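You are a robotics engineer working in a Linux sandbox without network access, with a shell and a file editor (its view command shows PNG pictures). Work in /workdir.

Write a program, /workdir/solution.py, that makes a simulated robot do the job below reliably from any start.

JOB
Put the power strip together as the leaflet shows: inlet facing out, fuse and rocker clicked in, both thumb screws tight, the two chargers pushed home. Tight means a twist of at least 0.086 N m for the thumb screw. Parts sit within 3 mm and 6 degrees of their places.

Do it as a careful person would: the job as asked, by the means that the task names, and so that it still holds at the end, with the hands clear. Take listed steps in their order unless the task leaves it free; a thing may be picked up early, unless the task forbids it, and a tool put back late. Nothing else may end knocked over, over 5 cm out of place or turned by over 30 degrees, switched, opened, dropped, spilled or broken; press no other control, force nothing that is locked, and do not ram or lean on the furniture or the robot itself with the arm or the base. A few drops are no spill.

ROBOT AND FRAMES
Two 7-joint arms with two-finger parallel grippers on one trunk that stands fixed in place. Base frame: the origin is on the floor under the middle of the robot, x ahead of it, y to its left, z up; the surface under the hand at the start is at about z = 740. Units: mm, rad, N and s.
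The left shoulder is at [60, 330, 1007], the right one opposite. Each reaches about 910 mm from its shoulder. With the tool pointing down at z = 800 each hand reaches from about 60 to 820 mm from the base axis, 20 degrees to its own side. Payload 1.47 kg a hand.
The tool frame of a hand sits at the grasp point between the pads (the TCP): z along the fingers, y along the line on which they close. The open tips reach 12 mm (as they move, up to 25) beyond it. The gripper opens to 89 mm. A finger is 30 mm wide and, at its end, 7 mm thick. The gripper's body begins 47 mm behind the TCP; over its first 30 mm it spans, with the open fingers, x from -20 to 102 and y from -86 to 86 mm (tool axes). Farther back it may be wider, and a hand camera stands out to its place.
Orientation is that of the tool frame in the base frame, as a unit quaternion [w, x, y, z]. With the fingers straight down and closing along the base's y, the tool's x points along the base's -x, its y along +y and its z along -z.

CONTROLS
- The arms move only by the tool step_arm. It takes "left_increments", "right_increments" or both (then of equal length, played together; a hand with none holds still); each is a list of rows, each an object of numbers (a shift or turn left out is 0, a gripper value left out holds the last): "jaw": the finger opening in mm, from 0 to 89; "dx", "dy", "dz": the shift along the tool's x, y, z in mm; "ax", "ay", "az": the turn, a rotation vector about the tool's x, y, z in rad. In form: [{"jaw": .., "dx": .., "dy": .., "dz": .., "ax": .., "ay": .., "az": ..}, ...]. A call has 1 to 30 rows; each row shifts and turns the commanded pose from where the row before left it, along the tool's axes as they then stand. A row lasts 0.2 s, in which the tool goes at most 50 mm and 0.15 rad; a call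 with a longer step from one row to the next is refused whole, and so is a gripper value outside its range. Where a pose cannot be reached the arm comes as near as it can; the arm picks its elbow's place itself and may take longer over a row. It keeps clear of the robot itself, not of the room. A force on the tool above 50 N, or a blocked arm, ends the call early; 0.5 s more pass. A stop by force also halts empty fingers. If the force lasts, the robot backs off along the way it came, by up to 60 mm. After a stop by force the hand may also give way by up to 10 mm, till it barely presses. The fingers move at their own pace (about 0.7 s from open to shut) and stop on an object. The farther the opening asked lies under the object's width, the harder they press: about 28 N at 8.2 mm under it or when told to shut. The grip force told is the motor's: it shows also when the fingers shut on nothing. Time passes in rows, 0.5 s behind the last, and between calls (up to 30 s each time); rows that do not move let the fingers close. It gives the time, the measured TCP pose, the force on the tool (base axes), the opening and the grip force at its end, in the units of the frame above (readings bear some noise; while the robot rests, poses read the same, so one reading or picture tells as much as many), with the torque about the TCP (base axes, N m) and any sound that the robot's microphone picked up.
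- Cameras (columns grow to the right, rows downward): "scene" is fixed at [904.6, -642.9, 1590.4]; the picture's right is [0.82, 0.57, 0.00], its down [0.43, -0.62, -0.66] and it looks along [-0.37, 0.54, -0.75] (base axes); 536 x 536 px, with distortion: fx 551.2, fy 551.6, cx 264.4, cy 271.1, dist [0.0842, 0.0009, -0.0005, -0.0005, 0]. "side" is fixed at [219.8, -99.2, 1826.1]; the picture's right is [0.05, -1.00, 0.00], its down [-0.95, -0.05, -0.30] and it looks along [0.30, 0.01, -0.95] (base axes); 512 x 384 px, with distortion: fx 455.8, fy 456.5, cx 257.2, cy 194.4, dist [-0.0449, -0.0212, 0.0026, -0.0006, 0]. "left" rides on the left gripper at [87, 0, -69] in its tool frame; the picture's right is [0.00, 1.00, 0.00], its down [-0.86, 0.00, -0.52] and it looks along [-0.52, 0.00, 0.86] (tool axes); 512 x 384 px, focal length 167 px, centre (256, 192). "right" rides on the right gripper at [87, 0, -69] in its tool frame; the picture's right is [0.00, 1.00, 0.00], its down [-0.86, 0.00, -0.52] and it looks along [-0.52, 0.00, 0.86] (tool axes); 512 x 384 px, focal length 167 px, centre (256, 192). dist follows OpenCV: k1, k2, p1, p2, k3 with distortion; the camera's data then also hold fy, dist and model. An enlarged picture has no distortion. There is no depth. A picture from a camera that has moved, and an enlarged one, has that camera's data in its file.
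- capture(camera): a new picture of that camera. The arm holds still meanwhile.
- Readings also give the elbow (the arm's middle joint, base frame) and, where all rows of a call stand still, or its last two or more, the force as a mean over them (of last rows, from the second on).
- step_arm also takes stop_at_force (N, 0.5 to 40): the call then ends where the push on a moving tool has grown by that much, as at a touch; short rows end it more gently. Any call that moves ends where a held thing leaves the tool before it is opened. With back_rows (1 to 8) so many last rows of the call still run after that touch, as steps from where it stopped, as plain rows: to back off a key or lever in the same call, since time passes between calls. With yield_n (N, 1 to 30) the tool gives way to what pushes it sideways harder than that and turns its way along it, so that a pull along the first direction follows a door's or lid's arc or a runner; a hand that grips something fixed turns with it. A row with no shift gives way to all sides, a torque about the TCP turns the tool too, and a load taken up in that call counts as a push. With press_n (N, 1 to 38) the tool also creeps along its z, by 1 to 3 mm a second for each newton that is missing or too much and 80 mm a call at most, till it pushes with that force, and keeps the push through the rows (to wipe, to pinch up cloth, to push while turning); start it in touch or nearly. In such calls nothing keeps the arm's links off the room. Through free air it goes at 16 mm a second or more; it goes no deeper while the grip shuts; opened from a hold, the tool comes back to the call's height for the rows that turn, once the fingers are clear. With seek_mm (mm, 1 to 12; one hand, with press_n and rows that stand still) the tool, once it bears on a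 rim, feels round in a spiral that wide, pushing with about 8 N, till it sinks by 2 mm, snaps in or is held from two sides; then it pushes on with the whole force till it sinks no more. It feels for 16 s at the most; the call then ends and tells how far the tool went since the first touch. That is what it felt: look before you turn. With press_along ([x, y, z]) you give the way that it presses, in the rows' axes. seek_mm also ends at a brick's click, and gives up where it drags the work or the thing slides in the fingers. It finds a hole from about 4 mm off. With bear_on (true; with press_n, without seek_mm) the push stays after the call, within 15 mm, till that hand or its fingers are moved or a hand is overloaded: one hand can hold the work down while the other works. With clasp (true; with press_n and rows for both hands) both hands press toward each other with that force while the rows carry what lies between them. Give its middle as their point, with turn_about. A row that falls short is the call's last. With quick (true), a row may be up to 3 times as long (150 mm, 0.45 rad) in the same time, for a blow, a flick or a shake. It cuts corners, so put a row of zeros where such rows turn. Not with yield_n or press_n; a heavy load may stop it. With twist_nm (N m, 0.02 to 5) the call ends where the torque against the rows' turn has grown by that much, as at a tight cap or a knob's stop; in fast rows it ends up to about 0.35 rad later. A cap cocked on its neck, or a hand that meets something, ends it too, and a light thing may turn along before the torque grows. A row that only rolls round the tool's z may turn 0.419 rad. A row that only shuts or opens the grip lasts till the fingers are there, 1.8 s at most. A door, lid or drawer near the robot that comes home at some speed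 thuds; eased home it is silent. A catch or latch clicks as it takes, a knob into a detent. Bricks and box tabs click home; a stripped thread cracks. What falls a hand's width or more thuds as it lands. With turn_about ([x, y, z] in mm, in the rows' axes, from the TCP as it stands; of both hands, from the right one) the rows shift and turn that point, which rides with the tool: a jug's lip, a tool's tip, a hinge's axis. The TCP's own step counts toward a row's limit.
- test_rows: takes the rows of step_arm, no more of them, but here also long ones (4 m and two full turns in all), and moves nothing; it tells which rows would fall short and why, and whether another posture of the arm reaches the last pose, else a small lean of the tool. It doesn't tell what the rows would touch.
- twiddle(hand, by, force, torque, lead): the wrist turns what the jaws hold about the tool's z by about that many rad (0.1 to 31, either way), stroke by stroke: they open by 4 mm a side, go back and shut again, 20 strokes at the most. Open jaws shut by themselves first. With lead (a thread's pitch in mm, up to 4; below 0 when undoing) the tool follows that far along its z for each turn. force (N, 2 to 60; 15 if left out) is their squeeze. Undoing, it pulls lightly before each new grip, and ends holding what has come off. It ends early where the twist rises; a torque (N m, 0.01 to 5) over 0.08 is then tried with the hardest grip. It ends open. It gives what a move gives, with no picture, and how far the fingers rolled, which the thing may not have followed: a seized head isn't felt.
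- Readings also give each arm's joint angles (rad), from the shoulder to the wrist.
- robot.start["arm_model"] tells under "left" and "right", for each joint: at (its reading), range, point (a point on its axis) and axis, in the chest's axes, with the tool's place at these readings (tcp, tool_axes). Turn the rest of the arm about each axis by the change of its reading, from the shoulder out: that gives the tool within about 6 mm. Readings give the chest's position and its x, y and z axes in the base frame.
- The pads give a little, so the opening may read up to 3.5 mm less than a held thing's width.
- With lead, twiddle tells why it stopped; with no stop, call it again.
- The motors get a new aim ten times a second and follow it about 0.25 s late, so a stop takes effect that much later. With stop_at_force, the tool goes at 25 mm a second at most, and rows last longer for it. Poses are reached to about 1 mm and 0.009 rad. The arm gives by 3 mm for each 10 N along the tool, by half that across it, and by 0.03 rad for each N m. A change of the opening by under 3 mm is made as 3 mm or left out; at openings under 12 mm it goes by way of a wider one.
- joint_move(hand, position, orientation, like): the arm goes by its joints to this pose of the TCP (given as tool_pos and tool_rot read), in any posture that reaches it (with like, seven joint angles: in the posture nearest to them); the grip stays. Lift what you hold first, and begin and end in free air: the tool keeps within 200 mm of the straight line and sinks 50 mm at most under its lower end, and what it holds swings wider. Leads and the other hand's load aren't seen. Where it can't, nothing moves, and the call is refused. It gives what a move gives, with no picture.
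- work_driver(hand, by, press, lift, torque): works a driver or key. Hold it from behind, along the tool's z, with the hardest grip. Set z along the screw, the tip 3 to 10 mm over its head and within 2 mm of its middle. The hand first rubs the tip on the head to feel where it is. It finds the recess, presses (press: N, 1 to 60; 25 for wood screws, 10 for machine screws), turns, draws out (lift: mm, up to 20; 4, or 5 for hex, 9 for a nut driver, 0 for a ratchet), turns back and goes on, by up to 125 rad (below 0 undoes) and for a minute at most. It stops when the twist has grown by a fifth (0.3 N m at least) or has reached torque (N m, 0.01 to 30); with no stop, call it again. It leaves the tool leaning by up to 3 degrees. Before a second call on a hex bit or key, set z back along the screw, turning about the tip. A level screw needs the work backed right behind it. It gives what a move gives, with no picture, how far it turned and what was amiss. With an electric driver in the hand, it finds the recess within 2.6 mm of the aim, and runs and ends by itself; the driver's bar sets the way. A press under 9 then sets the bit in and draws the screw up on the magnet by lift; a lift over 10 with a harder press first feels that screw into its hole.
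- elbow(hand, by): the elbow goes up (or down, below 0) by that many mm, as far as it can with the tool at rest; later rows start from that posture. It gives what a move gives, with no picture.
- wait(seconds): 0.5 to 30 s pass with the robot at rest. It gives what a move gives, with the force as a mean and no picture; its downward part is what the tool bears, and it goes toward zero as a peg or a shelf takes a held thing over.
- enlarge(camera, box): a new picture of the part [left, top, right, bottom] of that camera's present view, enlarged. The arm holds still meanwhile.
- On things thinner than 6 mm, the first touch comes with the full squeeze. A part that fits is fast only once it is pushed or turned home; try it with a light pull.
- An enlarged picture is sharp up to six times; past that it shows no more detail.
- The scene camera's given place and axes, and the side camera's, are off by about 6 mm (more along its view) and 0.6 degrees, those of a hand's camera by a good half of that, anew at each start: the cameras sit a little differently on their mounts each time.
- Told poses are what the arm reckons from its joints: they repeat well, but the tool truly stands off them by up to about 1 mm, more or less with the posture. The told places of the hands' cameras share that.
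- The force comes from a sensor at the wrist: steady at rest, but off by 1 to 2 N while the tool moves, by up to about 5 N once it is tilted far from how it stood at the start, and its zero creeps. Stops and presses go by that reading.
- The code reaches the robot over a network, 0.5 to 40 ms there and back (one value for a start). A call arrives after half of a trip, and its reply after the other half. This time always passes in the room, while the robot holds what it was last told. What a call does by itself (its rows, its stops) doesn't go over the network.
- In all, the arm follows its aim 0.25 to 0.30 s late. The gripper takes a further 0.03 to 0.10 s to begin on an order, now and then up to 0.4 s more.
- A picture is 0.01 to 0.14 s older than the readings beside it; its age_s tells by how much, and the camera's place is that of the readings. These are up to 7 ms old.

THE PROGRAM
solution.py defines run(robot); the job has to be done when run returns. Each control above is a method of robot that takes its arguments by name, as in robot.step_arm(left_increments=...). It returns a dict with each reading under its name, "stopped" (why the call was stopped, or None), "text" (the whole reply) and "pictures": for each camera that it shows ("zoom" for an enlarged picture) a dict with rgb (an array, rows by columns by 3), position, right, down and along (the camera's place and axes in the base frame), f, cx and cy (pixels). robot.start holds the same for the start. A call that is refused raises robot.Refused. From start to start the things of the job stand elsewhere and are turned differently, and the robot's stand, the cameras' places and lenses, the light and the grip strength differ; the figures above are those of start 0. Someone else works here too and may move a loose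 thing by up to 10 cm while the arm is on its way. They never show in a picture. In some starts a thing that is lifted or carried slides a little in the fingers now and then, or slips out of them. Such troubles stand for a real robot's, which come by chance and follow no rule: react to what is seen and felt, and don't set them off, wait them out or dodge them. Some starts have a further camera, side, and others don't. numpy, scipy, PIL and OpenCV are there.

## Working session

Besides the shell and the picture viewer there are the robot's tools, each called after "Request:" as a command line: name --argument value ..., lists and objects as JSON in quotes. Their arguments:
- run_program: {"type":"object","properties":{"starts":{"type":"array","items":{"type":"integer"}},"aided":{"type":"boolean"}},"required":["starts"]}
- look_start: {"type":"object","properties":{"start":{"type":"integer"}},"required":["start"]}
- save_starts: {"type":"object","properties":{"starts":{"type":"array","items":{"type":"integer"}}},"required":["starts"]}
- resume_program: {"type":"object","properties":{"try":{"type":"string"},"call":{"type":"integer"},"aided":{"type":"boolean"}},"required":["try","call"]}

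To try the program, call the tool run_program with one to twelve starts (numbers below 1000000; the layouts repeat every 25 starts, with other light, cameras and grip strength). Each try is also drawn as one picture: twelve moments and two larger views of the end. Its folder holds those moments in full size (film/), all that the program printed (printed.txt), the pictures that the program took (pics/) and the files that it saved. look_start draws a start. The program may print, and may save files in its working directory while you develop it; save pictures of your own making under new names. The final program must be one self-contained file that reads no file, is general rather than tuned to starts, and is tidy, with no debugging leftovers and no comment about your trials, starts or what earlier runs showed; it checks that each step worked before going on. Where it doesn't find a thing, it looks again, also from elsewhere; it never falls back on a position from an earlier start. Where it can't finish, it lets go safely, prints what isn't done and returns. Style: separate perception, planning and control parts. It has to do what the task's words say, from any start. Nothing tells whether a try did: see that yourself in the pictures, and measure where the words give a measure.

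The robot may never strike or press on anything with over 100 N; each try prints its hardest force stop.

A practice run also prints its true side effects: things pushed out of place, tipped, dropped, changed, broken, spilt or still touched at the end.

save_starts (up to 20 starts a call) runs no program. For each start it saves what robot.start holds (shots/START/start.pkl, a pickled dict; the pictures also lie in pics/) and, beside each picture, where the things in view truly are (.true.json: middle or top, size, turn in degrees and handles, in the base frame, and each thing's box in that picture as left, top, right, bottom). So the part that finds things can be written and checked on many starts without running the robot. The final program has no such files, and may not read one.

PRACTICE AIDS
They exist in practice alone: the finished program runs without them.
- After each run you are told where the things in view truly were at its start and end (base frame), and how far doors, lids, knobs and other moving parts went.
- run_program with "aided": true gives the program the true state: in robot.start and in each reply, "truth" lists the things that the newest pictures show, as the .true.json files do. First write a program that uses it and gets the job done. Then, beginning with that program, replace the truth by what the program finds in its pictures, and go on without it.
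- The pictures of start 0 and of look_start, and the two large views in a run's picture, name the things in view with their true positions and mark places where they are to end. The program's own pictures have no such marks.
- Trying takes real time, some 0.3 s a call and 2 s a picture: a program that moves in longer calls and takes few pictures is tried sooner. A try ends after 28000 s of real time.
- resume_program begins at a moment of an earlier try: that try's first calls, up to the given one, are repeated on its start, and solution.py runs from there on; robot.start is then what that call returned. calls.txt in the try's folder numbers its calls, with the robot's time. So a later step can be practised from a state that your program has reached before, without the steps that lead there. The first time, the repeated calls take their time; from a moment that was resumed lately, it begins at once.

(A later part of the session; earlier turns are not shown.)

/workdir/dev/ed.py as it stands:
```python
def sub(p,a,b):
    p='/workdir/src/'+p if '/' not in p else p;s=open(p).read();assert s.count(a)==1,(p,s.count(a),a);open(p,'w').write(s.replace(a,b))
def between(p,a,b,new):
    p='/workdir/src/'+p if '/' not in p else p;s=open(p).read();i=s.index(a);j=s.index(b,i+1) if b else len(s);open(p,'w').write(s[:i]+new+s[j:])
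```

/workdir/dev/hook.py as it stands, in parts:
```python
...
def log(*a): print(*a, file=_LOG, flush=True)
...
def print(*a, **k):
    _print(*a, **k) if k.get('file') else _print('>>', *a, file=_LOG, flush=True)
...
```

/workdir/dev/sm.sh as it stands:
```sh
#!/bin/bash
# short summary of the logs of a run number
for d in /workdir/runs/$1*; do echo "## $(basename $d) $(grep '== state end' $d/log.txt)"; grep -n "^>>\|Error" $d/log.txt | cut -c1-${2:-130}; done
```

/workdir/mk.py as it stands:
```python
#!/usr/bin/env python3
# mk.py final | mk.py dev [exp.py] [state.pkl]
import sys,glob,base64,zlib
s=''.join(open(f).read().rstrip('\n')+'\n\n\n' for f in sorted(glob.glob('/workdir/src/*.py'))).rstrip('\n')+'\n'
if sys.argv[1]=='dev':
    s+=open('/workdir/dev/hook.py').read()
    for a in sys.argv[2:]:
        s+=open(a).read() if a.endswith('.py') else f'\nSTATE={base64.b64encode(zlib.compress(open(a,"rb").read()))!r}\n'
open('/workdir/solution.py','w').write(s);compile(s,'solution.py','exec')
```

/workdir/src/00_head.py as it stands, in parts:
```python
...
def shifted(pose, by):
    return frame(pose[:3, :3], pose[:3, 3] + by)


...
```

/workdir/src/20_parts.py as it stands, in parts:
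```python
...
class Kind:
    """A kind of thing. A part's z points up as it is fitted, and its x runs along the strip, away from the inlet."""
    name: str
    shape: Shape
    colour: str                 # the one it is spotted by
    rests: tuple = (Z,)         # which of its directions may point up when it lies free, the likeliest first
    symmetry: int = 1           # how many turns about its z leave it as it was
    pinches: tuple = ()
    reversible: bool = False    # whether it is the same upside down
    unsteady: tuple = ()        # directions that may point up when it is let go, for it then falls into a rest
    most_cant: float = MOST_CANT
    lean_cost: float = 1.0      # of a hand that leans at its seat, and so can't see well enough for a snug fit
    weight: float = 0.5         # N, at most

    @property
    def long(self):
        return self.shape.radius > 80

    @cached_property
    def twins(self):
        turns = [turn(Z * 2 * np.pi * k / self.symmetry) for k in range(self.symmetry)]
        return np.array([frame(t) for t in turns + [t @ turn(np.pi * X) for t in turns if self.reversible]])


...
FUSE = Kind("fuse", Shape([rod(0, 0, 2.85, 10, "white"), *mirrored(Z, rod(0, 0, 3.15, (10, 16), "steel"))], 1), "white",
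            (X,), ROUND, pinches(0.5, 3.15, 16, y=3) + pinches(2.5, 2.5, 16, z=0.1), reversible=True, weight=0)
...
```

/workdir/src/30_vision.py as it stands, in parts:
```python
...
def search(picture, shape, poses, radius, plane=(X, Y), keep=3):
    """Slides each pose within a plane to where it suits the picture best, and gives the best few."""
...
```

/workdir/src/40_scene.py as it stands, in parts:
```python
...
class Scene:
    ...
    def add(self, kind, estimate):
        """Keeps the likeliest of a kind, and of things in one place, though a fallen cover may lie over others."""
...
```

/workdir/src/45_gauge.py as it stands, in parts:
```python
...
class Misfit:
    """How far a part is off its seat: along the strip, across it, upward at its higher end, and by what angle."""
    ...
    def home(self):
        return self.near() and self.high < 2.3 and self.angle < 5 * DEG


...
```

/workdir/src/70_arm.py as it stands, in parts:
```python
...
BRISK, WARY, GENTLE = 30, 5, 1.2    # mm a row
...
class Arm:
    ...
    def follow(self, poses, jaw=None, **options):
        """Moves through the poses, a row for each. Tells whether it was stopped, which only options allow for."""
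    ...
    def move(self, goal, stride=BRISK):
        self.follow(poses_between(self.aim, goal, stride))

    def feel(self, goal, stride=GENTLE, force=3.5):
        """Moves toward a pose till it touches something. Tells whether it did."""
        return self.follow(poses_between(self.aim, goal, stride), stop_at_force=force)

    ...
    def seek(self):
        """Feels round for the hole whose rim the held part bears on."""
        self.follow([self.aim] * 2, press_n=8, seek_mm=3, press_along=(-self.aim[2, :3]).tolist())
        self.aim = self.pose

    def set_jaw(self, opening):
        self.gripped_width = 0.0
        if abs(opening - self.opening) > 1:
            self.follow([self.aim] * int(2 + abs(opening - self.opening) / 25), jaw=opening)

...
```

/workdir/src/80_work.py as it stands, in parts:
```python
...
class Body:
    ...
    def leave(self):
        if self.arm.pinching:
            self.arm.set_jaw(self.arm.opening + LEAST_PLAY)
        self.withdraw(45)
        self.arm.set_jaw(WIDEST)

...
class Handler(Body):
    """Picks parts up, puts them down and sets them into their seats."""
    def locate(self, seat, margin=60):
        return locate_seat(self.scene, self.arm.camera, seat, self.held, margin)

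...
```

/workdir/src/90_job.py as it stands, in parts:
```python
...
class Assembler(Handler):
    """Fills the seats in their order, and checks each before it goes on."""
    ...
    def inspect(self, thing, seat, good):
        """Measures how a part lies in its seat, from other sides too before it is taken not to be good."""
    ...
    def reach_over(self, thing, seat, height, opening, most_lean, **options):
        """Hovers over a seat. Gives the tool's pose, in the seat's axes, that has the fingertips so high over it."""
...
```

```bash
cd /workdir && cat > dev/drift.py <<'EOF'
import re,glob,collections,numpy as np,sys
np.set_printoptions(precision=1,suppress=True,linewidth=200)
W=collections.defaultdict(list)
for f in sorted(glob.glob(f'runs/{sys.argv[1]}*/log.txt')):
    step=None;calls=[]
    for l in open(f):
        if l.startswith('STEP'): step=l.split(None,2)[2].strip()
        if re.match(r'\s+#\d+',l): calls.append((step,l))
    pos=lambda l:np.array(re.search(r'\[([^\]]*)\] F',l[l.rfind('}')+1:]).group(1).split(),float)
    for k,(s,l) in enumerate(calls[:-3]):
        if ('press_n' in l or ' twid ' in l) and 'press_n' not in calls[k+1][1] and 'stop_at' not in calls[k+1][1] and ' twid ' not in calls[k+1][1]:
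            j=k+2 if re.search(r' j\d',calls[k+1][1]) else k+1
            if 'stop_at' in calls[j][1]: continue
            W[s+(' seek' if 'seek' in l else '')].append(pos(calls[j][1])-pos(l))
for k,v in W.items():
    v=np.array(v);h=np.hypot(v[:,0],v[:,1]);print(k,len(v),'lateral',np.percentile(h,[50,90,100]),'dz',np.percentile(v[:,2],[0,10,50,100]))
EOF
python3 dev/drift.py '0[345]'; grep -h "press_n': 19" runs/051_start2011/log.txt | cut -c1-400 | head -3
```

```text
fuse 51 lateral [ 4.2  6.  11.5] dz [13.3 27.3 32.3 43.5]
inlet seek 4 lateral [1.  2.  2.1] dz [39.1 39.9 43.2 46.5]
cover seek 8 lateral [0.8 4.4 5.3] dz [40.1 40.4 50.  51.9]
rocker 47 lateral [5.6 7.1 8.2] dz [13.8 20.2 25.  31.8]
thumb screw 76 lateral [0.4 0.7 1. ] dz [44.1 44.5 45.  46. ]
green charger 37 lateral [5.4 7.4 8.2] dz [22.6 25.2 33.2 41.9]
yellow charger 37 lateral [5.5 7.4 9.1] dz [22.1 28.4 34.4 41.8]
socket cup seek 18 lateral [0.7 5.3 6.3] dz [40.  41.6 46.9 51.9]
rocker seek 24 lateral [0.8 3.5 8.7] dz [16.6 17.9 32.9 45.1]
yellow charger seek 5 lateral [0.4 0.6 0.7] dz [52.1 53.2 55.2 60.2]
rail seek 6 lateral [0.5 0.9 0.9] dz [44.5 44.6 44.8 45.2]
switch block seek 2 lateral [3.2 3.5 3.6] dz [38.3 38.6 39.7 41.2]
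green charger seek 7 lateral [0.5 1.5 2.8] dz [46.3 52.8 59.2 60. ]
thumb screw seek 2 lateral [2.  2.6 2.8] dz [39.9 40.5 42.7 45.5]
earth bar seek 1 lateral [0.7 0.7 0.7] dz [44.5 44.5 44.5 44.5]
  #462 t668.6 step l n3 j {'press_n': 19, 'press_along': [-0.25, -0.02, 0.97]} [586.2 -53.5 826.2] F [-1.5  0.9 19.3] w 0.0 22.0 
  #607 t1163.0 step l n3 j {'press_n': 19, 'press_along': [-0.16, 0.19, 0.97]} [584.  -99.8 836.4] F [-0.5 -0.2 16.6] w 36.0 27.8 
  #644 t1223.3 step r n3 j {'press_n': 19, 'press_along': [-0.06, -0.24, 0.97]} [ 583.7 -192.7  831.2] F [ 1.8 -0.4 12.2] w 36.0 28.4  heard: snap
```

```bash
cd /workdir && cat > /tmp/e2.py <<'EOF'
exec(open('/workdir/dev/ed.py').read())
sub('20_parts.py','weight: float = 0.5         # N, at most','weight: float = 1.0         # N, at most')
sub('70_arm.py','''        """Feels round for the hole whose rim the held part bears on."""
        self.follow([self.aim] * 2, press_n=8, seek_mm=3, press_along=(-self.aim[2, :3]).tolist())
''','''        """Feels round for the hole whose rim the held part bears on. Ends with a stop, which takes the strain out."""
        if not self.follow([self.aim] * 2, press_n=8, seek_mm=3, press_along=(-self.aim[2, :3]).tolist()):
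            self.feel(shifted(self.aim, -8 * Z), force=2)
''')
EOF
python3 /tmp/e2.py; awk 'length>120{print FILENAME": "FNR}' src/*.py; cat exp/lean.py | head -40; sed -n 10,20p runs/051_start2011/calls.txt | head -2
```

```text
# practice only: switch, cover and rocker alone; the rocker has to go in with the camera low
_pi = Placement.__init__
def _pi2(s, room, kind, pose, grips, in_seat=False):
    _pi(s, room, kind, pose, grips, in_seat)
    if in_seat and kind is ROCKER:
        tools = s.twins[:, None] @ grips.tools
        s.costs = s.costs + np.float32(np.where(-tools[..., 2, :3] @ [-.68, 0, .73] > 0.4, np.inf, 0)); s.lowest = s.costs.min(1, initial=np.inf)
Placement.__init__ = _pi2
_os = Assembler.open_seats
Assembler.open_seats = lambda s: [a for a in _os(s) if a.kind in (SWITCH, COVER, ROCKER)]
MOST_TROUBLES = 2
def _truth(r):
    T = r.get('truth') or []
    if _W.held and _W.held.thing.kind is ROCKER:
        log('  TRUE', [(t['name'], t.get('centre'), t.get('yaw'), t.get('tilt')) for t in (T.get('things', []) if isinstance(T, dict) else T) if 'rocker' in t['name'] or 'cover' in t['name']])
10 5.0 s enlarge
11 6.6 s step_arm
```

```bash
cd /workdir && cat > exp/miss.py <<'EOF'
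# practice only: the first try at each seat is made 2.4 mm off, so that the part lands on the rim
_lu = Handler.line_up; _MISSED = set(); _RNG = np.random.default_rng()
def _lu2(s, seat, twin):
    part = _lu(s, seat, twin)
    if id(seat) not in _MISSED:
        _MISSED.add(id(seat)); a = _RNG.uniform(0, 6.28); d = (1.0 if seat.kind is FUSE else 2.4) * np.array([np.cos(a), np.sin(a), 0]); log('  MISS', d)
        s.arm.move(shifted(s.arm.aim, d))
    return part
Handler.line_up = _lu2
# and the fuse is first pressed while 0.9 mm off its middle
_ce = Assembler.centre
def _ce2(s, thing, seat):
    if thing.attempts: return _ce(s, thing, seat)
    on_seat, arm = s.reach_over(thing, seat, 2.8, 32, 0, yaws=2), s.arm
    arm.set_jaw(39); home = s.locate(seat, 18); arm.feel(shifted(home @ on_seat, _RNG.choice([-1.3, 1.3]) * np.cross(Z, home[:3, 0])), 2 * GENTLE)
    with suppress(Trouble): arm.set_jaw(30)
    arm.set_jaw(38); s.leave(); s.inspect(thing, seat, Misfit.entered)
Assembler.centre = _ce2
def _truth(r): pass
EOF
./mk.py dev exp/miss.py
```

```text
(no output)
```

Request:
run_program --starts '[2003,2012,2018,2024]' --aided true

```text
start 2003: the program ran to its end; ended at 1376 s after 794 calls; force stops 0; side effects: none; picture: runs/052_start2003/film.png
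truly, at the start (base frame, mm): copper earth bar middle [272.0, 53.0, 749.0], turned 86.0 degrees; brass contact rail middle [448.0, 229.0, 758.0], turned -92.0 degrees; brass contact rail middle [554.0, 137.0, 750.0], turned -115.0 degrees; mains inlet middle [311.0, -246.0, 752.0], turned -17.0 degrees; switch block middle [331.0, 50.0, 759.0], turned 26.0 degrees; socket cup middle [510.0, -372.0, 758.0], turned -47.0 degrees; socket cup middle [461.0, -297.0, 758.0], turned -99.0 degrees; socket cup middle [299.0, -386.0, 758.0], turned 50.0 degrees; socket cup middle [623.0, -357.0, 758.0], turned 38.0 degrees; strip cover middle [548.0, -140.0, 756.0], turned -85.0 degrees; cartridge fuse middle [350.0, -171.0, 743.0], turned -69.0 degrees; red rocker middle [283.0, -127.0, 748.0], turned 44.0 degrees; thumb screw middle [393.0, 360.0, 749.0], turned -56.0 degrees; thumb screw middle [277.0, 246.0, 749.0], turned -17.0 degrees; green charger middle [300.0, 349.0, 758.0], turned -134.0 degrees; yellow charger middle [675.0, 314.0, 758.0], turned 89.0 degrees
truly, at the end (base frame, mm): copper earth bar middle [435.0, -118.0, 762.0], turned -90.0 degrees; brass contact rail middle [426.0, -118.0, 763.0], turned 90.0 degrees; brass contact rail middle [445.0, -118.0, 763.0], turned 90.0 degrees; mains inlet middle [435.0, 65.0, 765.0], turned -90.0 degrees; switch block middle [435.0, -3.0, 772.0], turned 90.0 degrees; socket cup middle [435.0, -49.0, 771.0], turned -90.0 degrees; socket cup middle [435.0, -96.0, 771.0], turned -90.0 degrees; socket cup middle [435.0, -188.0, 771.0], turned 90.0 degrees; socket cup middle [435.0, -141.0, 771.0], turned -90.0 degrees; strip cover middle [435.0, -79.0, 775.0], turned -90.0 degrees; cartridge fuse middle [435.0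, 25.0, 766.0], turned 90.0 degrees; red rocker middle [435.0, -3.0, 793.0], turned -89.0 degrees; thumb screw middle [435.0, 47.0, 792.0], turned 66.0 degrees; thumb screw middle [435.0, -224.0, 792.0], turned 144.0 degrees; green charger middle [434.0, -49.0, 792.0], turned 90.0 degrees; yellow charger middle [435.0, -141.0, 792.0], turned 90.0 degrees

start 2012: the program ran to its end; ended at 1527 s after 917 calls; force stops 0; side effects: none; picture: runs/052_start2012/film.png
truly, at the start (base frame, mm): copper earth bar middle [609.0, 280.0, 755.0], turned 91.0 degrees; brass contact rail middle [652.0, 192.0, 758.0], turned 85.0 degrees; brass contact rail middle [745.0, 232.0, 750.0], turned -65.0 degrees; mains inlet middle [486.0, 62.0, 752.0], turned 142.0 degrees; switch block middle [527.0, -38.0, 759.0], turned -30.0 degrees; socket cup middle [585.0, -465.0, 758.0], turned 138.0 degrees; socket cup middle [737.0, -485.0, 758.0], turned -89.0 degrees; socket cup middle [551.0, -249.0, 758.0], turned -12.0 degrees; socket cup middle [549.0, -333.0, 758.0], turned -14.0 degrees; strip cover middle [774.0, -268.0, 756.0], turned -74.0 degrees; cartridge fuse middle [476.0, -220.0, 743.0], turned -97.0 degrees; red rocker middle [571.0, -399.0, 748.0], turned -176.0 degrees; thumb screw middle [748.0, -9.0, 749.0], turned 143.0 degrees; thumb screw middle [572.0, -152.0, 749.0], turned -43.0 degrees; green charger middle [800.0, -53.0, 758.0], turned -149.0 degrees; yellow charger middle [483.0, -121.0, 758.0], turned -83.0 degrees
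truly, at the end (base frame, mm): copper earth bar middle [635.0, -220.0, 762.0], turned 90.0 degrees; brass contact rail middle [644.0, -219.0, 763.0], turned 90.0 degrees; brass contact rail middle [625.0, -219.0, 763.0], turned -90.0 degrees; mains inlet middle [634.0, -36.0, 765.0], turned -90.0 degrees; switch block middle [634.0, -104.0, 772.0], turned 90.0 degrees; socket cup middle [634.0, -197.0, 771.0], turned -90.0 degrees; socket cup middle [634.0, -289.0, 771.0], turned 90.0 degrees; socket cup middle [634.0, -242.0, 771.0], turned 90.0 degrees; socket cup middle [634.0, -151.0, 771.0], turned -90.0 degrees; strip cover middle [635.0, -180.0, 775.0], turned -90.0 degrees; cartridge fuse middle [634.0, -76.0, 766.0], turned -90.0 degrees; red rocker middle [634.0, -104.0, 793.0], turned 91.0 degrees; thumb screw middle [634.0, -54.0, 792.0], turned 134.0 degrees; thumb screw middle [635.0, -325.0, 792.0], turned -63.0 degrees; green charger middle [634.0, -151.0, 792.0], turned 90.0 degrees; yellow charger middle [634.0, -242.0, 792.0], turned -90.0 degrees

start 2018: the program ran to its end; ended at 1294 s after 685 calls; force stops 0; side effects: none; picture: runs/052_start2018/film.png
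truly, at the start (base frame, mm): copper earth bar middle [510.0, 115.0, 749.0], turned -172.0 degrees; brass contact rail middle [619.0, 240.0, 758.0], turned -90.0 degrees; brass contact rail middle [736.0, 261.0, 755.0], turned -175.0 degrees; mains inlet middle [783.0, -33.0, 752.0], turned -170.0 degrees; switch block middle [443.0, -232.0, 759.0], turned -173.0 degrees; socket cup middle [784.0, -353.0, 758.0], turned 87.0 degrees; socket cup middle [508.0, -281.0, 758.0], turned 141.0 degrees; socket cup middle [550.0, -470.0, 758.0], turned 86.0 degrees; socket cup middle [457.0, -384.0, 758.0], turned 169.0 degrees; strip cover middle [698.0, -97.0, 756.0], turned -92.0 degrees; cartridge fuse middle [448.0, -151.0, 743.0], turned -95.0 degrees; red rocker middle [519.0, -55.0, 748.0], turned -65.0 degrees; thumb screw middle [442.0, 66.0, 749.0], turned 75.0 degrees; thumb screw middle [694.0, 326.0, 749.0], turned 98.0 degrees; green charger middle [575.0, 368.0, 758.0], turned 9.0 degrees; yellow charger middle [461.0, 199.0, 759.0], turned 137.0 degrees
truly, at the end (base frame, mm): copper earth bar middle [585.0, -118.0, 762.0], turned 90.0 degrees; brass contact rail middle [594.0, -118.0, 763.0], turned 90.0 degrees; brass contact rail middle [575.0, -118.0, 763.0], turned 90.0 degrees; mains inlet middle [585.0, 65.0, 765.0], turned -90.0 degrees; switch block middle [585.0, -3.0, 772.0], turned -90.0 degrees; socket cup middle [584.0, -187.0, 771.0], turned -90.0 degrees; socket cup middle [585.0, -95.0, 771.0], turned -90.0 degrees; socket cup middle [584.0, -141.0, 771.0], turned -90.0 degrees; strip cover middle [585.0, -80.0, 775.0], turned -90.0 degrees; cartridge fuse middle [585.0, 25.0, 766.0], turned -90.0 degrees; red rocker middle [585.0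, -3.0, 793.0], turned 90.0 degrees; thumb screw middle [585.0, 47.0, 792.0], turned -128.0 degrees; thumb screw middle [585.0, -224.0, 792.0], turned -92.0 degrees; green charger middle [585.0, -49.0, 792.0], turned 90.0 degrees; yellow charger middle [584.0, -141.0, 792.0], turned 90.0 degrees

start 2024: the program ran to its end; ended at 1629 s after 899 calls; force stops 0; side effects: none; picture: runs/052_start2024/film.png
truly, at the start (base frame, mm): copper earth bar middle [566.0, 200.0, 757.0], turned -98.0 degrees; brass contact rail middle [634.0, 330.0, 758.0], turned -91.0 degrees; brass contact rail middle [676.0, 172.0, 758.0], turned -84.0 degrees; mains inlet middle [516.0, -4.0, 752.0], turned 150.0 degrees; switch block middle [516.0, -168.0, 759.0], turned 161.0 degrees; socket cup middle [431.0, -138.0, 758.0], turned -175.0 degrees; socket cup middle [463.0, -326.0, 758.0], turned -51.0 degrees; socket cup middle [494.0, -248.0, 758.0], turned -155.0 degrees; socket cup middle [613.0, -381.0, 758.0], turned -165.0 degrees; strip cover middle [706.0, -101.0, 756.0], turned -90.0 degrees; cartridge fuse middle [470.0, -80.0, 753.0], turned -90.0 degrees; red rocker middle [438.0, -1.0, 748.0], turned -163.0 degrees; thumb screw middle [646.0, -37.0, 749.0], turned 147.0 degrees; thumb screw middle [723.0, 312.0, 749.0], turned 115.0 degrees; green charger middle [509.0, 422.0, 758.0], turned 106.0 degrees; yellow charger middle [438.0, 122.0, 758.0], turned 174.0 degrees
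truly, at the end (base frame, mm): copper earth bar middle [584.0, -120.0, 762.0], turned 90.0 degrees; brass contact rail middle [575.0, -120.0, 763.0], turned -90.0 degrees; brass contact rail middle [594.0, -119.0, 763.0], turned -90.0 degrees; mains inlet middle [585.0, 64.0, 765.0], turned -90.0 degrees; switch block middle [585.0, -4.0, 772.0], turned 90.0 degrees; socket cup middle [585.0, -96.0, 771.0], turned -90.0 degrees; socket cup middle [585.0, -50.0, 771.0], turned -90.0 degrees; socket cup middle [585.0, -188.0, 771.0], turned 90.0 degrees; socket cup middle [585.0, -142.0, 771.0], turned 90.0 degrees; strip cover middle [584.0, -80.0, 775.0], turned -90.0 degrees; cartridge fuse middle [584.0, 24.0, 766.0], turned -90.0 degrees; red rocker middle [585.0, -4.0, 793.0], turned -90.0 degrees; thumb screw middle [585.0, -225.0, 792.0], turned -109.0 degrees; thumb screw middle [584.0, 46.0, 792.0], turned -164.0 degrees; green charger middle [584.0, -50.0, 791.0], turned 90.0 degrees; yellow charger middle [584.0, -142.0, 791.0], turned 90.0 degrees
```

```bash
cd /workdir && dev/sm.sh 052 | head -60; ./mk.py final && awk 'length>120' solution.py | wc -l && wc -l solution.py && grep -n -i "truth\|pickle\|open(\|imwrite\|dev\b\|debug" solution.py | head; diff solution.py old/solution_051.py
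```

```text
## 052_start2003 == state end call 787 cpu 227
283:>> fuse: the fuse didn't click
897:>> The power strip is assembled.
## 052_start2012 == state end call 916 cpu 307
281:>> fuse: the fuse didn't click
413:>> fuse: the fuse doesn't sit as it should
447:>> fuse: the part is fast to something
490:>> fuse: the part is fast to something
1049:>> The power strip is assembled.
## 052_start2018 == state end call 683 cpu 201
801:>> The power strip is assembled.
## 052_start2024 == state end call 891 cpu 342
266:>> fuse: the fuse didn't click
369:>> fuse: the fuse doesn't sit as it should
402:>> fuse: the part is fast to something
444:>> fuse: the part is fast to something
1033:>> The power strip is assembled.
0
2363 solution.py
293c293
<     weight: float = 1.0         # N, at most
---
>     weight: float = 0.5         # N, at most
1801,1803c1801,1802
<         """Feels round for the hole whose rim the held part bears on. Ends with a stop, which takes the strain out."""
<         if not self.follow([self.aim] * 2, press_n=8, seek_mm=3, press_along=(-self.aim[2, :3]).tolist()):
<             self.feel(shifted(self.aim, -8 * Z), force=2)
---
>         """Feels round for the hole whose rim the held part bears on."""
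>         self.follow([self.aim] * 2, press_n=8, seek_mm=3, press_along=(-self.aim[2, :3]).tolist())
```

```bash
cd /workdir && sed -n 255,500p runs/052_start2012/log.txt | cut -c1-190 | grep -v "^ *fit\|capture" | head -150; cat src/90_job.py | sed -n 1,400p | grep -n "def " 
```

```text
  misfit [-0.63 -1.93  6.65  2.46]
  #262 t301.5 join r n0 j  [634.3 -76.2 843.1] F [-0.1  0.7  0.1] w 88.9 0.2 dq 0.04
  #264 t303.9 step r n5 j0.0  [634.4 -76.1 843.2] F [0.  0.7 0.1] w 0.0 19.2 
  #265 t306.1 step r n8 j {'stop_at_force': 5} [634.7 -76.7 804.5] F [0.1 0.1 0.4] w 0.0 19.2 
  #266 t308.4 step r n14 j {'stop_at_force': 3.5} [634.1 -76.2 798. ] F [0.1 0.6 0.2] w 0.0 18.4  stopped in row 9 (right hand): force
  #267 t309.6 step r n3 j {'press_n': 8, 'press_along': [-0.1, -0.22, 0.97]} [634.2 -76.  797.5] F [-1.9 -0.7  7.8] w 0.0 22.0 
  pressed 8 high 4.3
  #268 t310.7 step r n3 j {'press_n': 14, 'press_along': [-0.1, -0.22, 0.97]} [634.6 -76.  796.9] F [ 0.2 -0.1 12.2] w 0.0 21.6 
  pressed 12 high 3.7
  #269 t311.9 step r n3 j {'press_n': 19, 'press_along': [-0.1, -0.23, 0.97]} [634.7 -76.2 795.5] F [ 0.1 -0.4 17.1] w 0.0 19.6 
  pressed 17 high 2.3
  #270 t313.0 step r n3 j {'press_n': 24, 'press_along': [-0.1, -0.24, 0.97]} [634.6 -76.2 795.3] F [-1.4 -1.2 23.6] w 0.0 19.2 
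  pressed 24 high 2.1
  #271 t314.2 step r n3 j {'press_n': 29, 'press_along': [-0.1, -0.24, 0.97]} [634.7 -76.2 795.2] F [-3.1 -2.4 30.2] w 0.0 21.6 
  pressed 30 high 2.0
  #272 t315.3 step r n3 j {'press_n': 34, 'press_along': [-0.11, -0.24, 0.96]} [634.6 -76.2 795.1] F [-2.1 -1.2 34. ] w 0.0 21.8 
  pressed 34 high 1.9
  #273 t316.5 step r n3 j {'press_n': 38, 'press_along': [-0.11, -0.25, 0.96]} [634.6 -76.2 795. ] F [-3.9 -2.2 40.4] w 0.0 21.7 
  pressed 40 high 1.8
  #274 t317.6 step r n3 j {'press_n': 38, 'press_along': [-0.11, -0.25, 0.96]} [634.6 -76.2 795. ] F [-1.2 -0.8 39.4] w 0.0 21.7 
  pressed 39 high 1.8
  #275 t319.2 step r n5 j  [624.1 -81.1 807.6] F [-0.1  0.2  0. ] w 0.0 19.6 
  #276 t321.3 step r n5 j89.0  [624.6 -81.  807.6] F [ 0.4  0.3 -0.5] w 88.9 0.0 
>> fuse: the fuse didn't click
  #277 t322.9 step r n5 j  [626.5 -80.7 852. ] F [ 0.2  0.4 -0.5] w 88.9 0.1 
  #278 t325.5 join r n0 j  [550.9 -81.2 987. ] F [ 0.3  0.4 -0.2] w 88.9 0.1 dq 0.10
  ident#289 thumb screw e0.61 c0.43 seen1.00 s0.35 [ 649. -292.  767.] [ 1.   -0.    0.08]
  ident#290 thumb screw e0.69 c0.87 seen1.00 s0.62 [ 572. -152.  749.] [1. 0. 0.]
  ident#291 thumb screw e0.28 c0.64 seen0.97 s0.20 [ 622. -313.  761.] [ 1.    0.   -0.01]
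  ident#292 thumb screw e0.36 c0.73 seen0.96 s0.29 [ 630. -323.  762.] [1. 0. 0.]
  ident#293 thumb screw e0.68 c1.00 seen1.00 s0.68 [748.  -8. 749.] [ 1. -0. -0.]
  #295 t333.9 join r n0 j  [633.  -73.6 870.7] F [ 0.3  0.5 -0.3] w 88.9 0.1 dq 0.04
  #297 t336.7 join r n0 j  [635.9 -76.3 869.5] F [ 0.1  0.1 -0.3] w 88.9 0.0 dq 0.02
  #299 t339.5 join r n0 j  [632.5 -78.4 871.1] F [0.1 0.2 0.1] w 88.9 0.1 dq 0.03
  STUDIED fuse s0.65 kept True [633.1  -76.32 769.07] 79 97 9s
== state 3b call 300 cpu 122
STEP 3 fuse
  misfit [-1.68 -0.75 -0.03  4.04]
  #303 t349.8 join r n0 j  [634.9 -75.7 843.4] F [-0.1  0.2 -0.3] w 88.9 0.1 dq 0.01
  misfit [-0.97 -1.43  1.59  3.79]
  #306 t351.3 join r n0 j  [634.9 -75.8 843.3] F [-0.1  0.1 -0.2] w 88.9 0.0 dq 0.01
  #307 t352.8 step r n3 j39.0  [634.9 -75.8 843.3] F [ 0.   0.1 -0.1] w 38.9 0.0 
  #309 t357.8 step r n21 j {'stop_at_force': 3.5} [635.1 -76.2 792.8] F [0.  0.1 0. ] w 38.9 0.1 
  #311 t358.8 step r n1 j  [633.9 -75.8 792.8] F [0.2 0.1 0.2] w 38.9 0.1 
  #313 t359.7 step r n1 j  [635.2 -76.4 792.9] F [-0.3  0.5  0. ] w 38.9 0.0 
  #315 t360.7 step r n1 j  [634.1 -75.7 792.9] F [ 0.1  0.7 -0.2] w 38.9 0.1 
  #317 t361.7 step r n1 j  [635.1 -76.4 793. ] F [ 0.1  0.7 -0.1] w 38.9 0.0 
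  #319 t362.6 step r n1 j  [635.  -76.1 793.1] F [0.1 0.6 0.1] w 38.9 0.1 
  #321 t363.6 step r n1 j  [635.  -76.1 793.1] F [ 0.2  0.6 -0.2] w 38.9 0.1 
  #323 t364.6 step r n1 j  [635.  -76.1 793.1] F [ 0.   0.6 -0.3] w 38.9 0.0 
  #325 t365.6 step r n1 j  [635.  -76.1 793.1] F [ 0.1  0.6 -0.2] w 38.9 0.0 
  #326 t367.3 step r n2 j30.0  [634.4 -75.9 792.6] F [ 0.3  0.  -0.3] w 33.5 0.6  stopped in row 2 (right hand): the held thing left the tool
  #327 t368.4 step r n2 j38.0  [634.4 -76.  792.7] F [-0.2  0.2  0.1] w 38.5 0.2 
  #328 t370.0 step r n5 j  [634.1 -76.2 837.4] F [0.1 0.2 0. ] w 38.5 0.1 
  #329 t371.8 step r n4 j89.0  [634.2 -76.  837.6] F [-0.2  0.3  0. ] w 88.9 0.0 
  misfit None
  #332 t375.9 join r n0 j  [629.3 -81.  863.9] F [ 0.3  0.1 -0.5] w 88.9 0.0 dq 0.02
  misfit [-2.27  1.32  8.62  4.94]
  #335 t379.4 join r n0 j  [632.7 -68.3 870.8] F [0.2 0.  0. ] w 88.9 0.1 dq 0.01
  misfit [-1.18  0.37  6.53  5.3 ]
  #338 t381.5 join r n0 j  [635.8 -75.6 842.9] F [-0.4  0.3 -0.2] w 88.9 0.1 dq 0.01
  #339 t383.1 step r n3 j39.0  [635.9 -75.8 843. ] F [-0.1  0.1 -0.2] w 39.2 0.1 
  #341 t388.1 step r n21 j {'stop_at_force': 3.5} [636.  -75.7 791.9] F [-0.4  0.4  0. ] w 39.2 0.0 
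  #343 t389.1 step r n1 j  [636.1 -75.7 792.1] F [-0.2  0.5 -0.1] w 39.2 0.1 
  #345 t390.1 step r n1 j  [636.  -75.7 792.1] F [-0.2  0.6 -0.3] w 39.2 0.0 
  #347 t391.1 step r n1 j  [635.3 -75.6 793.6] F [0.1 0.  0.1] w 39.2 0.0 
  #349 t392.1 step r n1 j  [636.  -75.9 792.1] F [0.1 0.6 0.3] w 39.2 0.1 
  #351 t393.1 step r n1 j  [636.1 -76.  793.3] F [0.3 0.6 0.5] w 39.2 0.1 
  #353 t394.1 step r n1 j  [635.9 -75.9 792. ] F [0.2 0.  0.2] w 39.2 0.1 
  #355 t395.1 step r n1 j  [635.1 -75.3 793.5] F [0.2 0.5 0.1] w 39.2 0.0 
  #357 t396.1 step r n1 j  [636.1 -76.  793.3] F [-0.1  0.4 -0.2] w 39.2 0.0 
  #358 t397.5 step r n2 j30.0  [636.2 -75.9 793. ] F [0.2 0.1 0.2] w 32.0 0.2  stopped in row 2 (right hand): the held thing left the tool
  #359 t398.6 step r n2 j38.0  [636.2 -75.9 793. ] F [0.2 0.2 0.2] w 38.2 0.1 
  #360 t400.2 step r n5 j  [635.6 -76.2 837.5] F [ 0.1  0.2 -0.1] w 38.2 0.1 
  #361 t401.9 step r n4 j89.0  [635.7 -76.1 838. ] F [ 0.   0.6 -0.2] w 88.9 0.1 
  misfit None
  #364 t406.1 join r n0 j  [632.2 -80.6 867.8] F [-0.1  0.6 -0.4] w 88.9 0.2 dq 0.01
  misfit [-1.39  1.28  6.92 10.68]
  #367 t410.2 join r n0 j  [635.5 -76.8 843. ] F [ 0.1  0.2 -0.3] w 88.9 0.0 dq 0.04
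  #368 t412.0 step r n3 j39.0  [635.5 -76.8 843.1] F [ 0.2  0.4 -0.2] w 38.9 0.1 
  #370 t417.0 step r n21 j {'stop_at_force': 3.5} [635.5 -76.2 792.7] F [0.1 0.2 0.1] w 38.9 0.1 
  #372 t418.0 step r n1 j  [634.1 -75.9 792.5] F [ 0.   0.2 -0.1] w 38.9 0.2 
  #374 t419.0 step r n1 j  [634.2 -76.  792.4] F [ 0.1  0.2 -0.2] w 38.9 0.1 
  #376 t420.0 step r n1 j  [634.2 -76.  792.4] F [-0.1  0.3 -0.1] w 38.9 0.0 
  #378 t421.0 step r n1 j  [634.2 -76.  792.4] F [ 0.2  0.1 -0.2] w 38.9 0.1 
  #380 t422.0 step r n1 j  [634.2 -76.  792.4] F [ 0.3  0.2 -0.2] w 38.9 0.1 
  #382 t423.0 step r n1 j  [634.2 -76.  792.3] F [-0.1  0.6 -0.4] w 38.9 0.1 
  #384 t423.9 step r n1 j  [634.1 -76.  792.4] F [ 0.   0.5 -0.2] w 38.9 0.0 
  #386 t424.9 step r n1 j  [634.1 -76.  792.4] F [ 0.   0.5 -0.4] w 38.9 0.0 
  #387 t426.8 step r n2 j30.0  [634.4 -76.  794.2] F [-0.5  0.4  2.3] w 29.5 0.1 
  #388 t428.0 step r n2 j38.0  [634.  -76.3 792.8] F [ 0.4  0.4 -0.3] w 38.5 0.0 
  #389 t429.6 step r n5 j  [635.  -76.1 838.2] F [0.2 0.1 0. ] w 38.5 0.1 
  #390 t431.4 step r n4 j89.0  [634.5 -76.5 837.9] F [ 0.1  0.1 -0.2] w 88.9 0.1 
  misfit None
  #393 t435.5 join r n0 j  [632.7 -80.4 869.2] F [ 0.4  0.5 -0.5] w 88.9 0.1 dq 0.03
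  misfit [-0.9   1.3   6.55 15.53]
  #396 t438.9 join r n0 j  [632.5 -70.  868.4] F [-0.2  0.   0. ] w 88.9 0.2 dq 0.01
  misfit [-0.92  1.21  6.71 18.57]
>> fuse: the fuse doesn't sit as it should
  #399 t441.1 step r n5 j  [632.8 -69.8 913.1] F [ 0.   0.  -0.5] w 88.9 0.2 
  #400 t442.8 join r n0 j  [559.  -70.4 986.4] F [ 0.3  0.3 -0.7] w 88.9 0.1 dq 0.04
  ident#407 yellow charger e0.72 c0.90 seen1.00 s0.67 [ 483. -121.  758.] [ 0.98  0.   -0.17]
  ident#412 thumb screw e0.51 c0.48 seen0.99 s0.31 [ 622. -276.  762.] [ 1.  0. -0.]
  ident#413 thumb screw e0.69 c0.88 seen1.00 s0.63 [ 573. -152.  749.] [ 1.  0. -0.]
  ident#414 thumb screw e0.65 c1.00 seen1.00 s0.65 [749.  -8. 749.] [ 1.  0. -0.]
  ident#415 thumb screw e0.65 c0.55 seen0.99 s0.43 [ 651. -293.  766.] [ 1.   -0.    0.06]
  ident#416 thumb screw e0.47 c0.38 seen0.99 s0.25 [ 623. -249.  766.] [ 1. -0.  0.]
== state 3c call 417 cpu 141
STEP 3 fuse
 plan fuse [637.03 -75.23 771.93] 16.3s ('left', 'w', 6.3, 'lean', 29, 45, 'cost', 9.73, False, array([-14. ,   0. ,  20.6]))
  #418 t463.9 join r n0 j  [ 289.4 -469.9 1019.6] F [ 0.1  0.4 -0.3] w 88.9 0.1 dq 0.02
  #419 t466.3 join l n0 j  [ 571.   340.6 1005.3] F [-0.3 -0.1  0.1] w 88.9 0.1 dq 0.08
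  #420 t468.7 join l n0 j  [639.9 -80.2 846.1] F [-0.4 -0.1  0. ] w 88.9 0.0 dq 0.01
  #424 t472.5 step l n5 j12.0  [639.4 -81.2 846.3] F [-0.4  0.2 -0.1] w 11.5 0.0 
  #425 t473.3 step l n1 j  [636.1 -93.1 845.9] F [-0.2  0.3 -0.2] w 11.5 0.0 
  #426 t476.0 step l n11 j {'stop_at_force': 5} [638.  -81.9 795.5] F [-0.3  0.2 -0.1] w 11.5 0.0 
  #427 t477.4 step l n2 j0.0  [638.1 -81.7 795.3] F [-0.2  0.3  0.1] w 6.5 27.0 
  #428 t479.1 step l n6 j  [637.8 -82.2 843.2] F [-0.4  0.1 -1.1] w 6.5 27.1 
  #429 t485.7 step l n30 j {'stop_at_force': 10} [638.1 -83.  808.2] F [-0.3  0.2 -1.2] w 6.5 27.4 
  #430 t488.2 step l n10 j {'stop_at_force': 10} [638.  -82.3 797.1] F [-0.2  3.7 -0.4] w 6.5 27.3 
  #431 t489.4 step l n2 j12.0  [638.4 -83.3 796.4] F [-0.3  0.1  0. ] w 11.9 0.1 
  #432 t490.9 step l n5 j  [637.  -84.2 841.8] F [-0.2  0.3 -0.1] w 11.9 0.0 
  #433 t493.1 step l n5 j89.0  [637.6 -84.  842.3] F [-0.3  0.1  0.1] w 88.9 0.0 
>> fuse: the part is fast to something
  #434 t494.6 step l n5 j  [637.9 -84.  887.5] F [-0.5  0.4  0. ] w 88.9 0.1 
  #435 t496.2 join l n0 j  [ 566.   337.8 1019.8] F [-0.4  0.   0.1] w 88.9 0.1 dq 0.06
  #436 t497.8 join l n0 j  [ 289.8  469.9 1019.6] F [-0.2  0.1 -0.3] w 88.9 0.0 dq 0.01
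  #437 t500.6 join r n0 j  [564.2 -85.4 986.7] F [0.2 0.4 0.2] w 88.9 0.1 dq 0.05
  ident#448 thumb screw e0.46 c0.41 seen0.99 s0.26 [ 621. -294.  766.] [ 1. -0.  0.]
  ident#449 thumb screw e0.55 c0.54 seen1.00 s0.36 [ 650. -293.  767.] [ 1.   -0.    0.06]
  ident#450 thumb screw e0.31 c0.72 seen0.98 s0.24 [ 648. -320.  762.] [ 1.  0. -0.]
  ident#451 thumb screw e0.66 c0.95 seen1.00 s0.63 [ 572. -152.  749.] [ 1. -0.  0.]
  ident#452 thumb screw e0.46 c0.38 seen1.00 s0.25 [ 621. -249.  767.] [1. 0. 0.]
  #454 t509.5 join r n0 j  [636.6 -73.  870.4] F [0.3 0.  0. ] w 88.9 0.1 dq 0.05
  #456 t512.3 join r n0 j  [639.1 -75.2 870.4] F [ 0.   0.4 -0.4] w 88.9 0.0 dq 0.03
  #458 t515.1 join r n0 j  [636.3 -77.6 870.4] F [ 0.   0.1 -0.3] w 88.9 0.1 dq 0.01
  STUDIED fuse s0.74 kept True [636.58 -75.33 774.37] -46 69 9s
== state 3d call 459 cpu 170
STEP 3 fuse
 plan fuse [636.58 -75.33 774.37] 51.3s ('left', 'w', 6.3, 'lean', 28, 47, 'cost', 10.21, True, array([11. ,  0. , 20.6]))
  #460 t548.6 join r n0 j  [ 289.7 -470.4 1019.8] F [ 0.3  0.5 -0.2] w 88.9 0.1 dq 0.01
  #461 t551.4 join l n0 j  [ 570.   337.3 1010.7] F [-0.3  0.   0.4] w 88.9 0.0 dq 0.07
  #462 t554.1 join l n0 j  [638.1 -80.8 846.4] F [-0.3  0.   0. ] w 88.9 0.0 dq 0.03
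  #466 t558.1 step l n5 j12.0  [637.6 -81.7 846.5] F [-0.3 -0.1  0.1] w 11.5 0.1 
  #467 t559.0 step l n1 j  [632.5 -97.6 846.1] F [-0.5  0.1  0.4] w 11.5 0.0 
  #468 t561.8 step l n11 j {'stop_at_force': 5} [635.9 -83.1 796.3] F [-0.5 -0.1  0.2] w 11.5 0.1 
  #469 t562.9 step l n2 j0.0  [635.8 -83.1 796.3] F [-0.1  0.   0.2] w 6.5 27.1 
  #470 t564.5 step l n5 j  [635.4 -83.6 841.2] F [-0.4 -0.4 -1.2] w 6.5 28.1 
  #471 t571.0 step l n30 j {'stop_at_force': 10} [636.8 -82.4 807.2] F [-0.4  0.   0.4] w 6.5 26.9 
  #472 t573.2 step l n8 j {'stop_at_force': 10} [636.3 -83.  798.6] F [-0.5 -0.1  0.2] w 6.5 27.4 
10:    def __init__(self, robot):
14:    def inspect(self, thing, seat, good):
26:    def review(self):
39:    def reach_over(self, thing, seat, height, opening, most_lean, **options):
51:    def centre(self, thing, seat):
76:    def press_till_click(self, tool):
82:    def plug_in(self, thing, seat):
93:    def push_on(self, thing, seat):
106:    def click_in(self, thing, seat):
116:    def tighten(self, thing, seat):
136:    def clicked(self):
139:    def supply(self, seat):
161:    def fill(self, seat):
173:    def open_seats(self):
176:    def assemble(self):
196:def run(robot):
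```

```bash
cd /workdir && cp solution.py old/solution_053.py && rm -rf old/src_053 && cp -r src old/src_053 && python3 -c "
import ast,sys
ast.parse(open('solution.py').read()); print('ok')" && sed -n 1,40p solution.py && tail -60 solution.py
```

```text
ok
"""Assembles the power strip in the order of its leaflet.

Models      the shapes of the parts, the fixtures and the hand, and where each part belongs
Perception  finds things by colour in the hand cameras' pictures and fits the models to their edges
Planning    chooses hand, grip and posture, with stops on the table where one grip won't do
Control     guarded moves, and picking, seating, pressing and screwing, each with its checks

Lengths are in mm and angles in rad. A pose is a 4 x 4 matrix, in the base frame unless told otherwise.
"""
import itertools
import re
from contextlib import suppress
from dataclasses import dataclass, replace
from functools import cached_property, lru_cache

import cv2
import numpy as np
from scipy.sparse.csgraph import dijkstra
from scipy.spatial import KDTree
from scipy.spatial.transform import Rotation

HANDS = ("left", "right")
X, Y, Z = np.eye(3)
DEG = np.pi / 180


# ======================================================================================================================
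# Geometry
# ======================================================================================================================

def turn(vector):
    """The rotation matrix of a rotation vector."""
    return cv2.Rodrigues(np.asarray(vector, float))[0]


def turn_vector(matrix):
    return Rotation.from_matrix(matrix).as_rotvec()


def frame(rotation=None, origin=(0, 0, 0)):
            if (misfit.entered() if seat.finish else misfit.home()) and not stuck:
                return thing
        afresh = self.troubles[seat] % 3 == 2
        while strays := [thing for thing in scene.strays() if afresh or thing.kind is not kind]:
            self.bring(strays[:1])
        if self.troubles[seat] and not scene.strays():
            self.review()
        if not scene.spare(kind):
            raise Trouble(f"the {kind.name} was lost from sight")
        thing = self.bring(scene.strays() or scene.spare(kind), seat)
        thing.attempts = 0
        return thing

    def fill(self, seat):
        thing = self.supply(seat)
        if seat.finish == "screw":
            self.tighten(thing, seat)
        elif not seat.finish:
            self.inspect(thing, seat, Misfit.home)
        elif not self.clicked():
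            self.click_in(thing, seat)
        thing.seat, thing.pose = seat, expected_pose(self.scene, seat)
        for arm in self.arms.values():
            arm.heard_click = False

    def open_seats(self):
        return [seat for seat in SEATS if all(thing.seat is not seat for thing in self.scene.things)]

    def assemble(self):
        self.prepare()
        self.survey()
        self.find(BASE)
        while seats := self.open_seats():
            try:
                self.intent = None
                self.fill(seats[0])
            except Trouble as trouble:
                print(f"{seats[0].kind.name}: {trouble}")
                self.troubles[seats[0]] += 1
                if self.troubles[seats[0]] == MOST_TROUBLES:
                    raise
                if self.intent is not None:
                    self.scene.setbacks.append(self.intent)
                place = self.arm.pose[:3, 3]
                self.free_hand()
                self.look_over(place, 330)


def run(robot):
    assembler = Assembler(robot)
    try:
        assembler.assemble()
    except Trouble as trouble:
        print(f"Giving up: {trouble}")
    finally:
        assembler.free_hand()
        with suppress(Trouble):
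            assembler.park()
        left = ", ".join(seat.kind.name for seat in assembler.open_seats())
        print(f"Not done: {left}" if left else "The power strip is assembled.")
```

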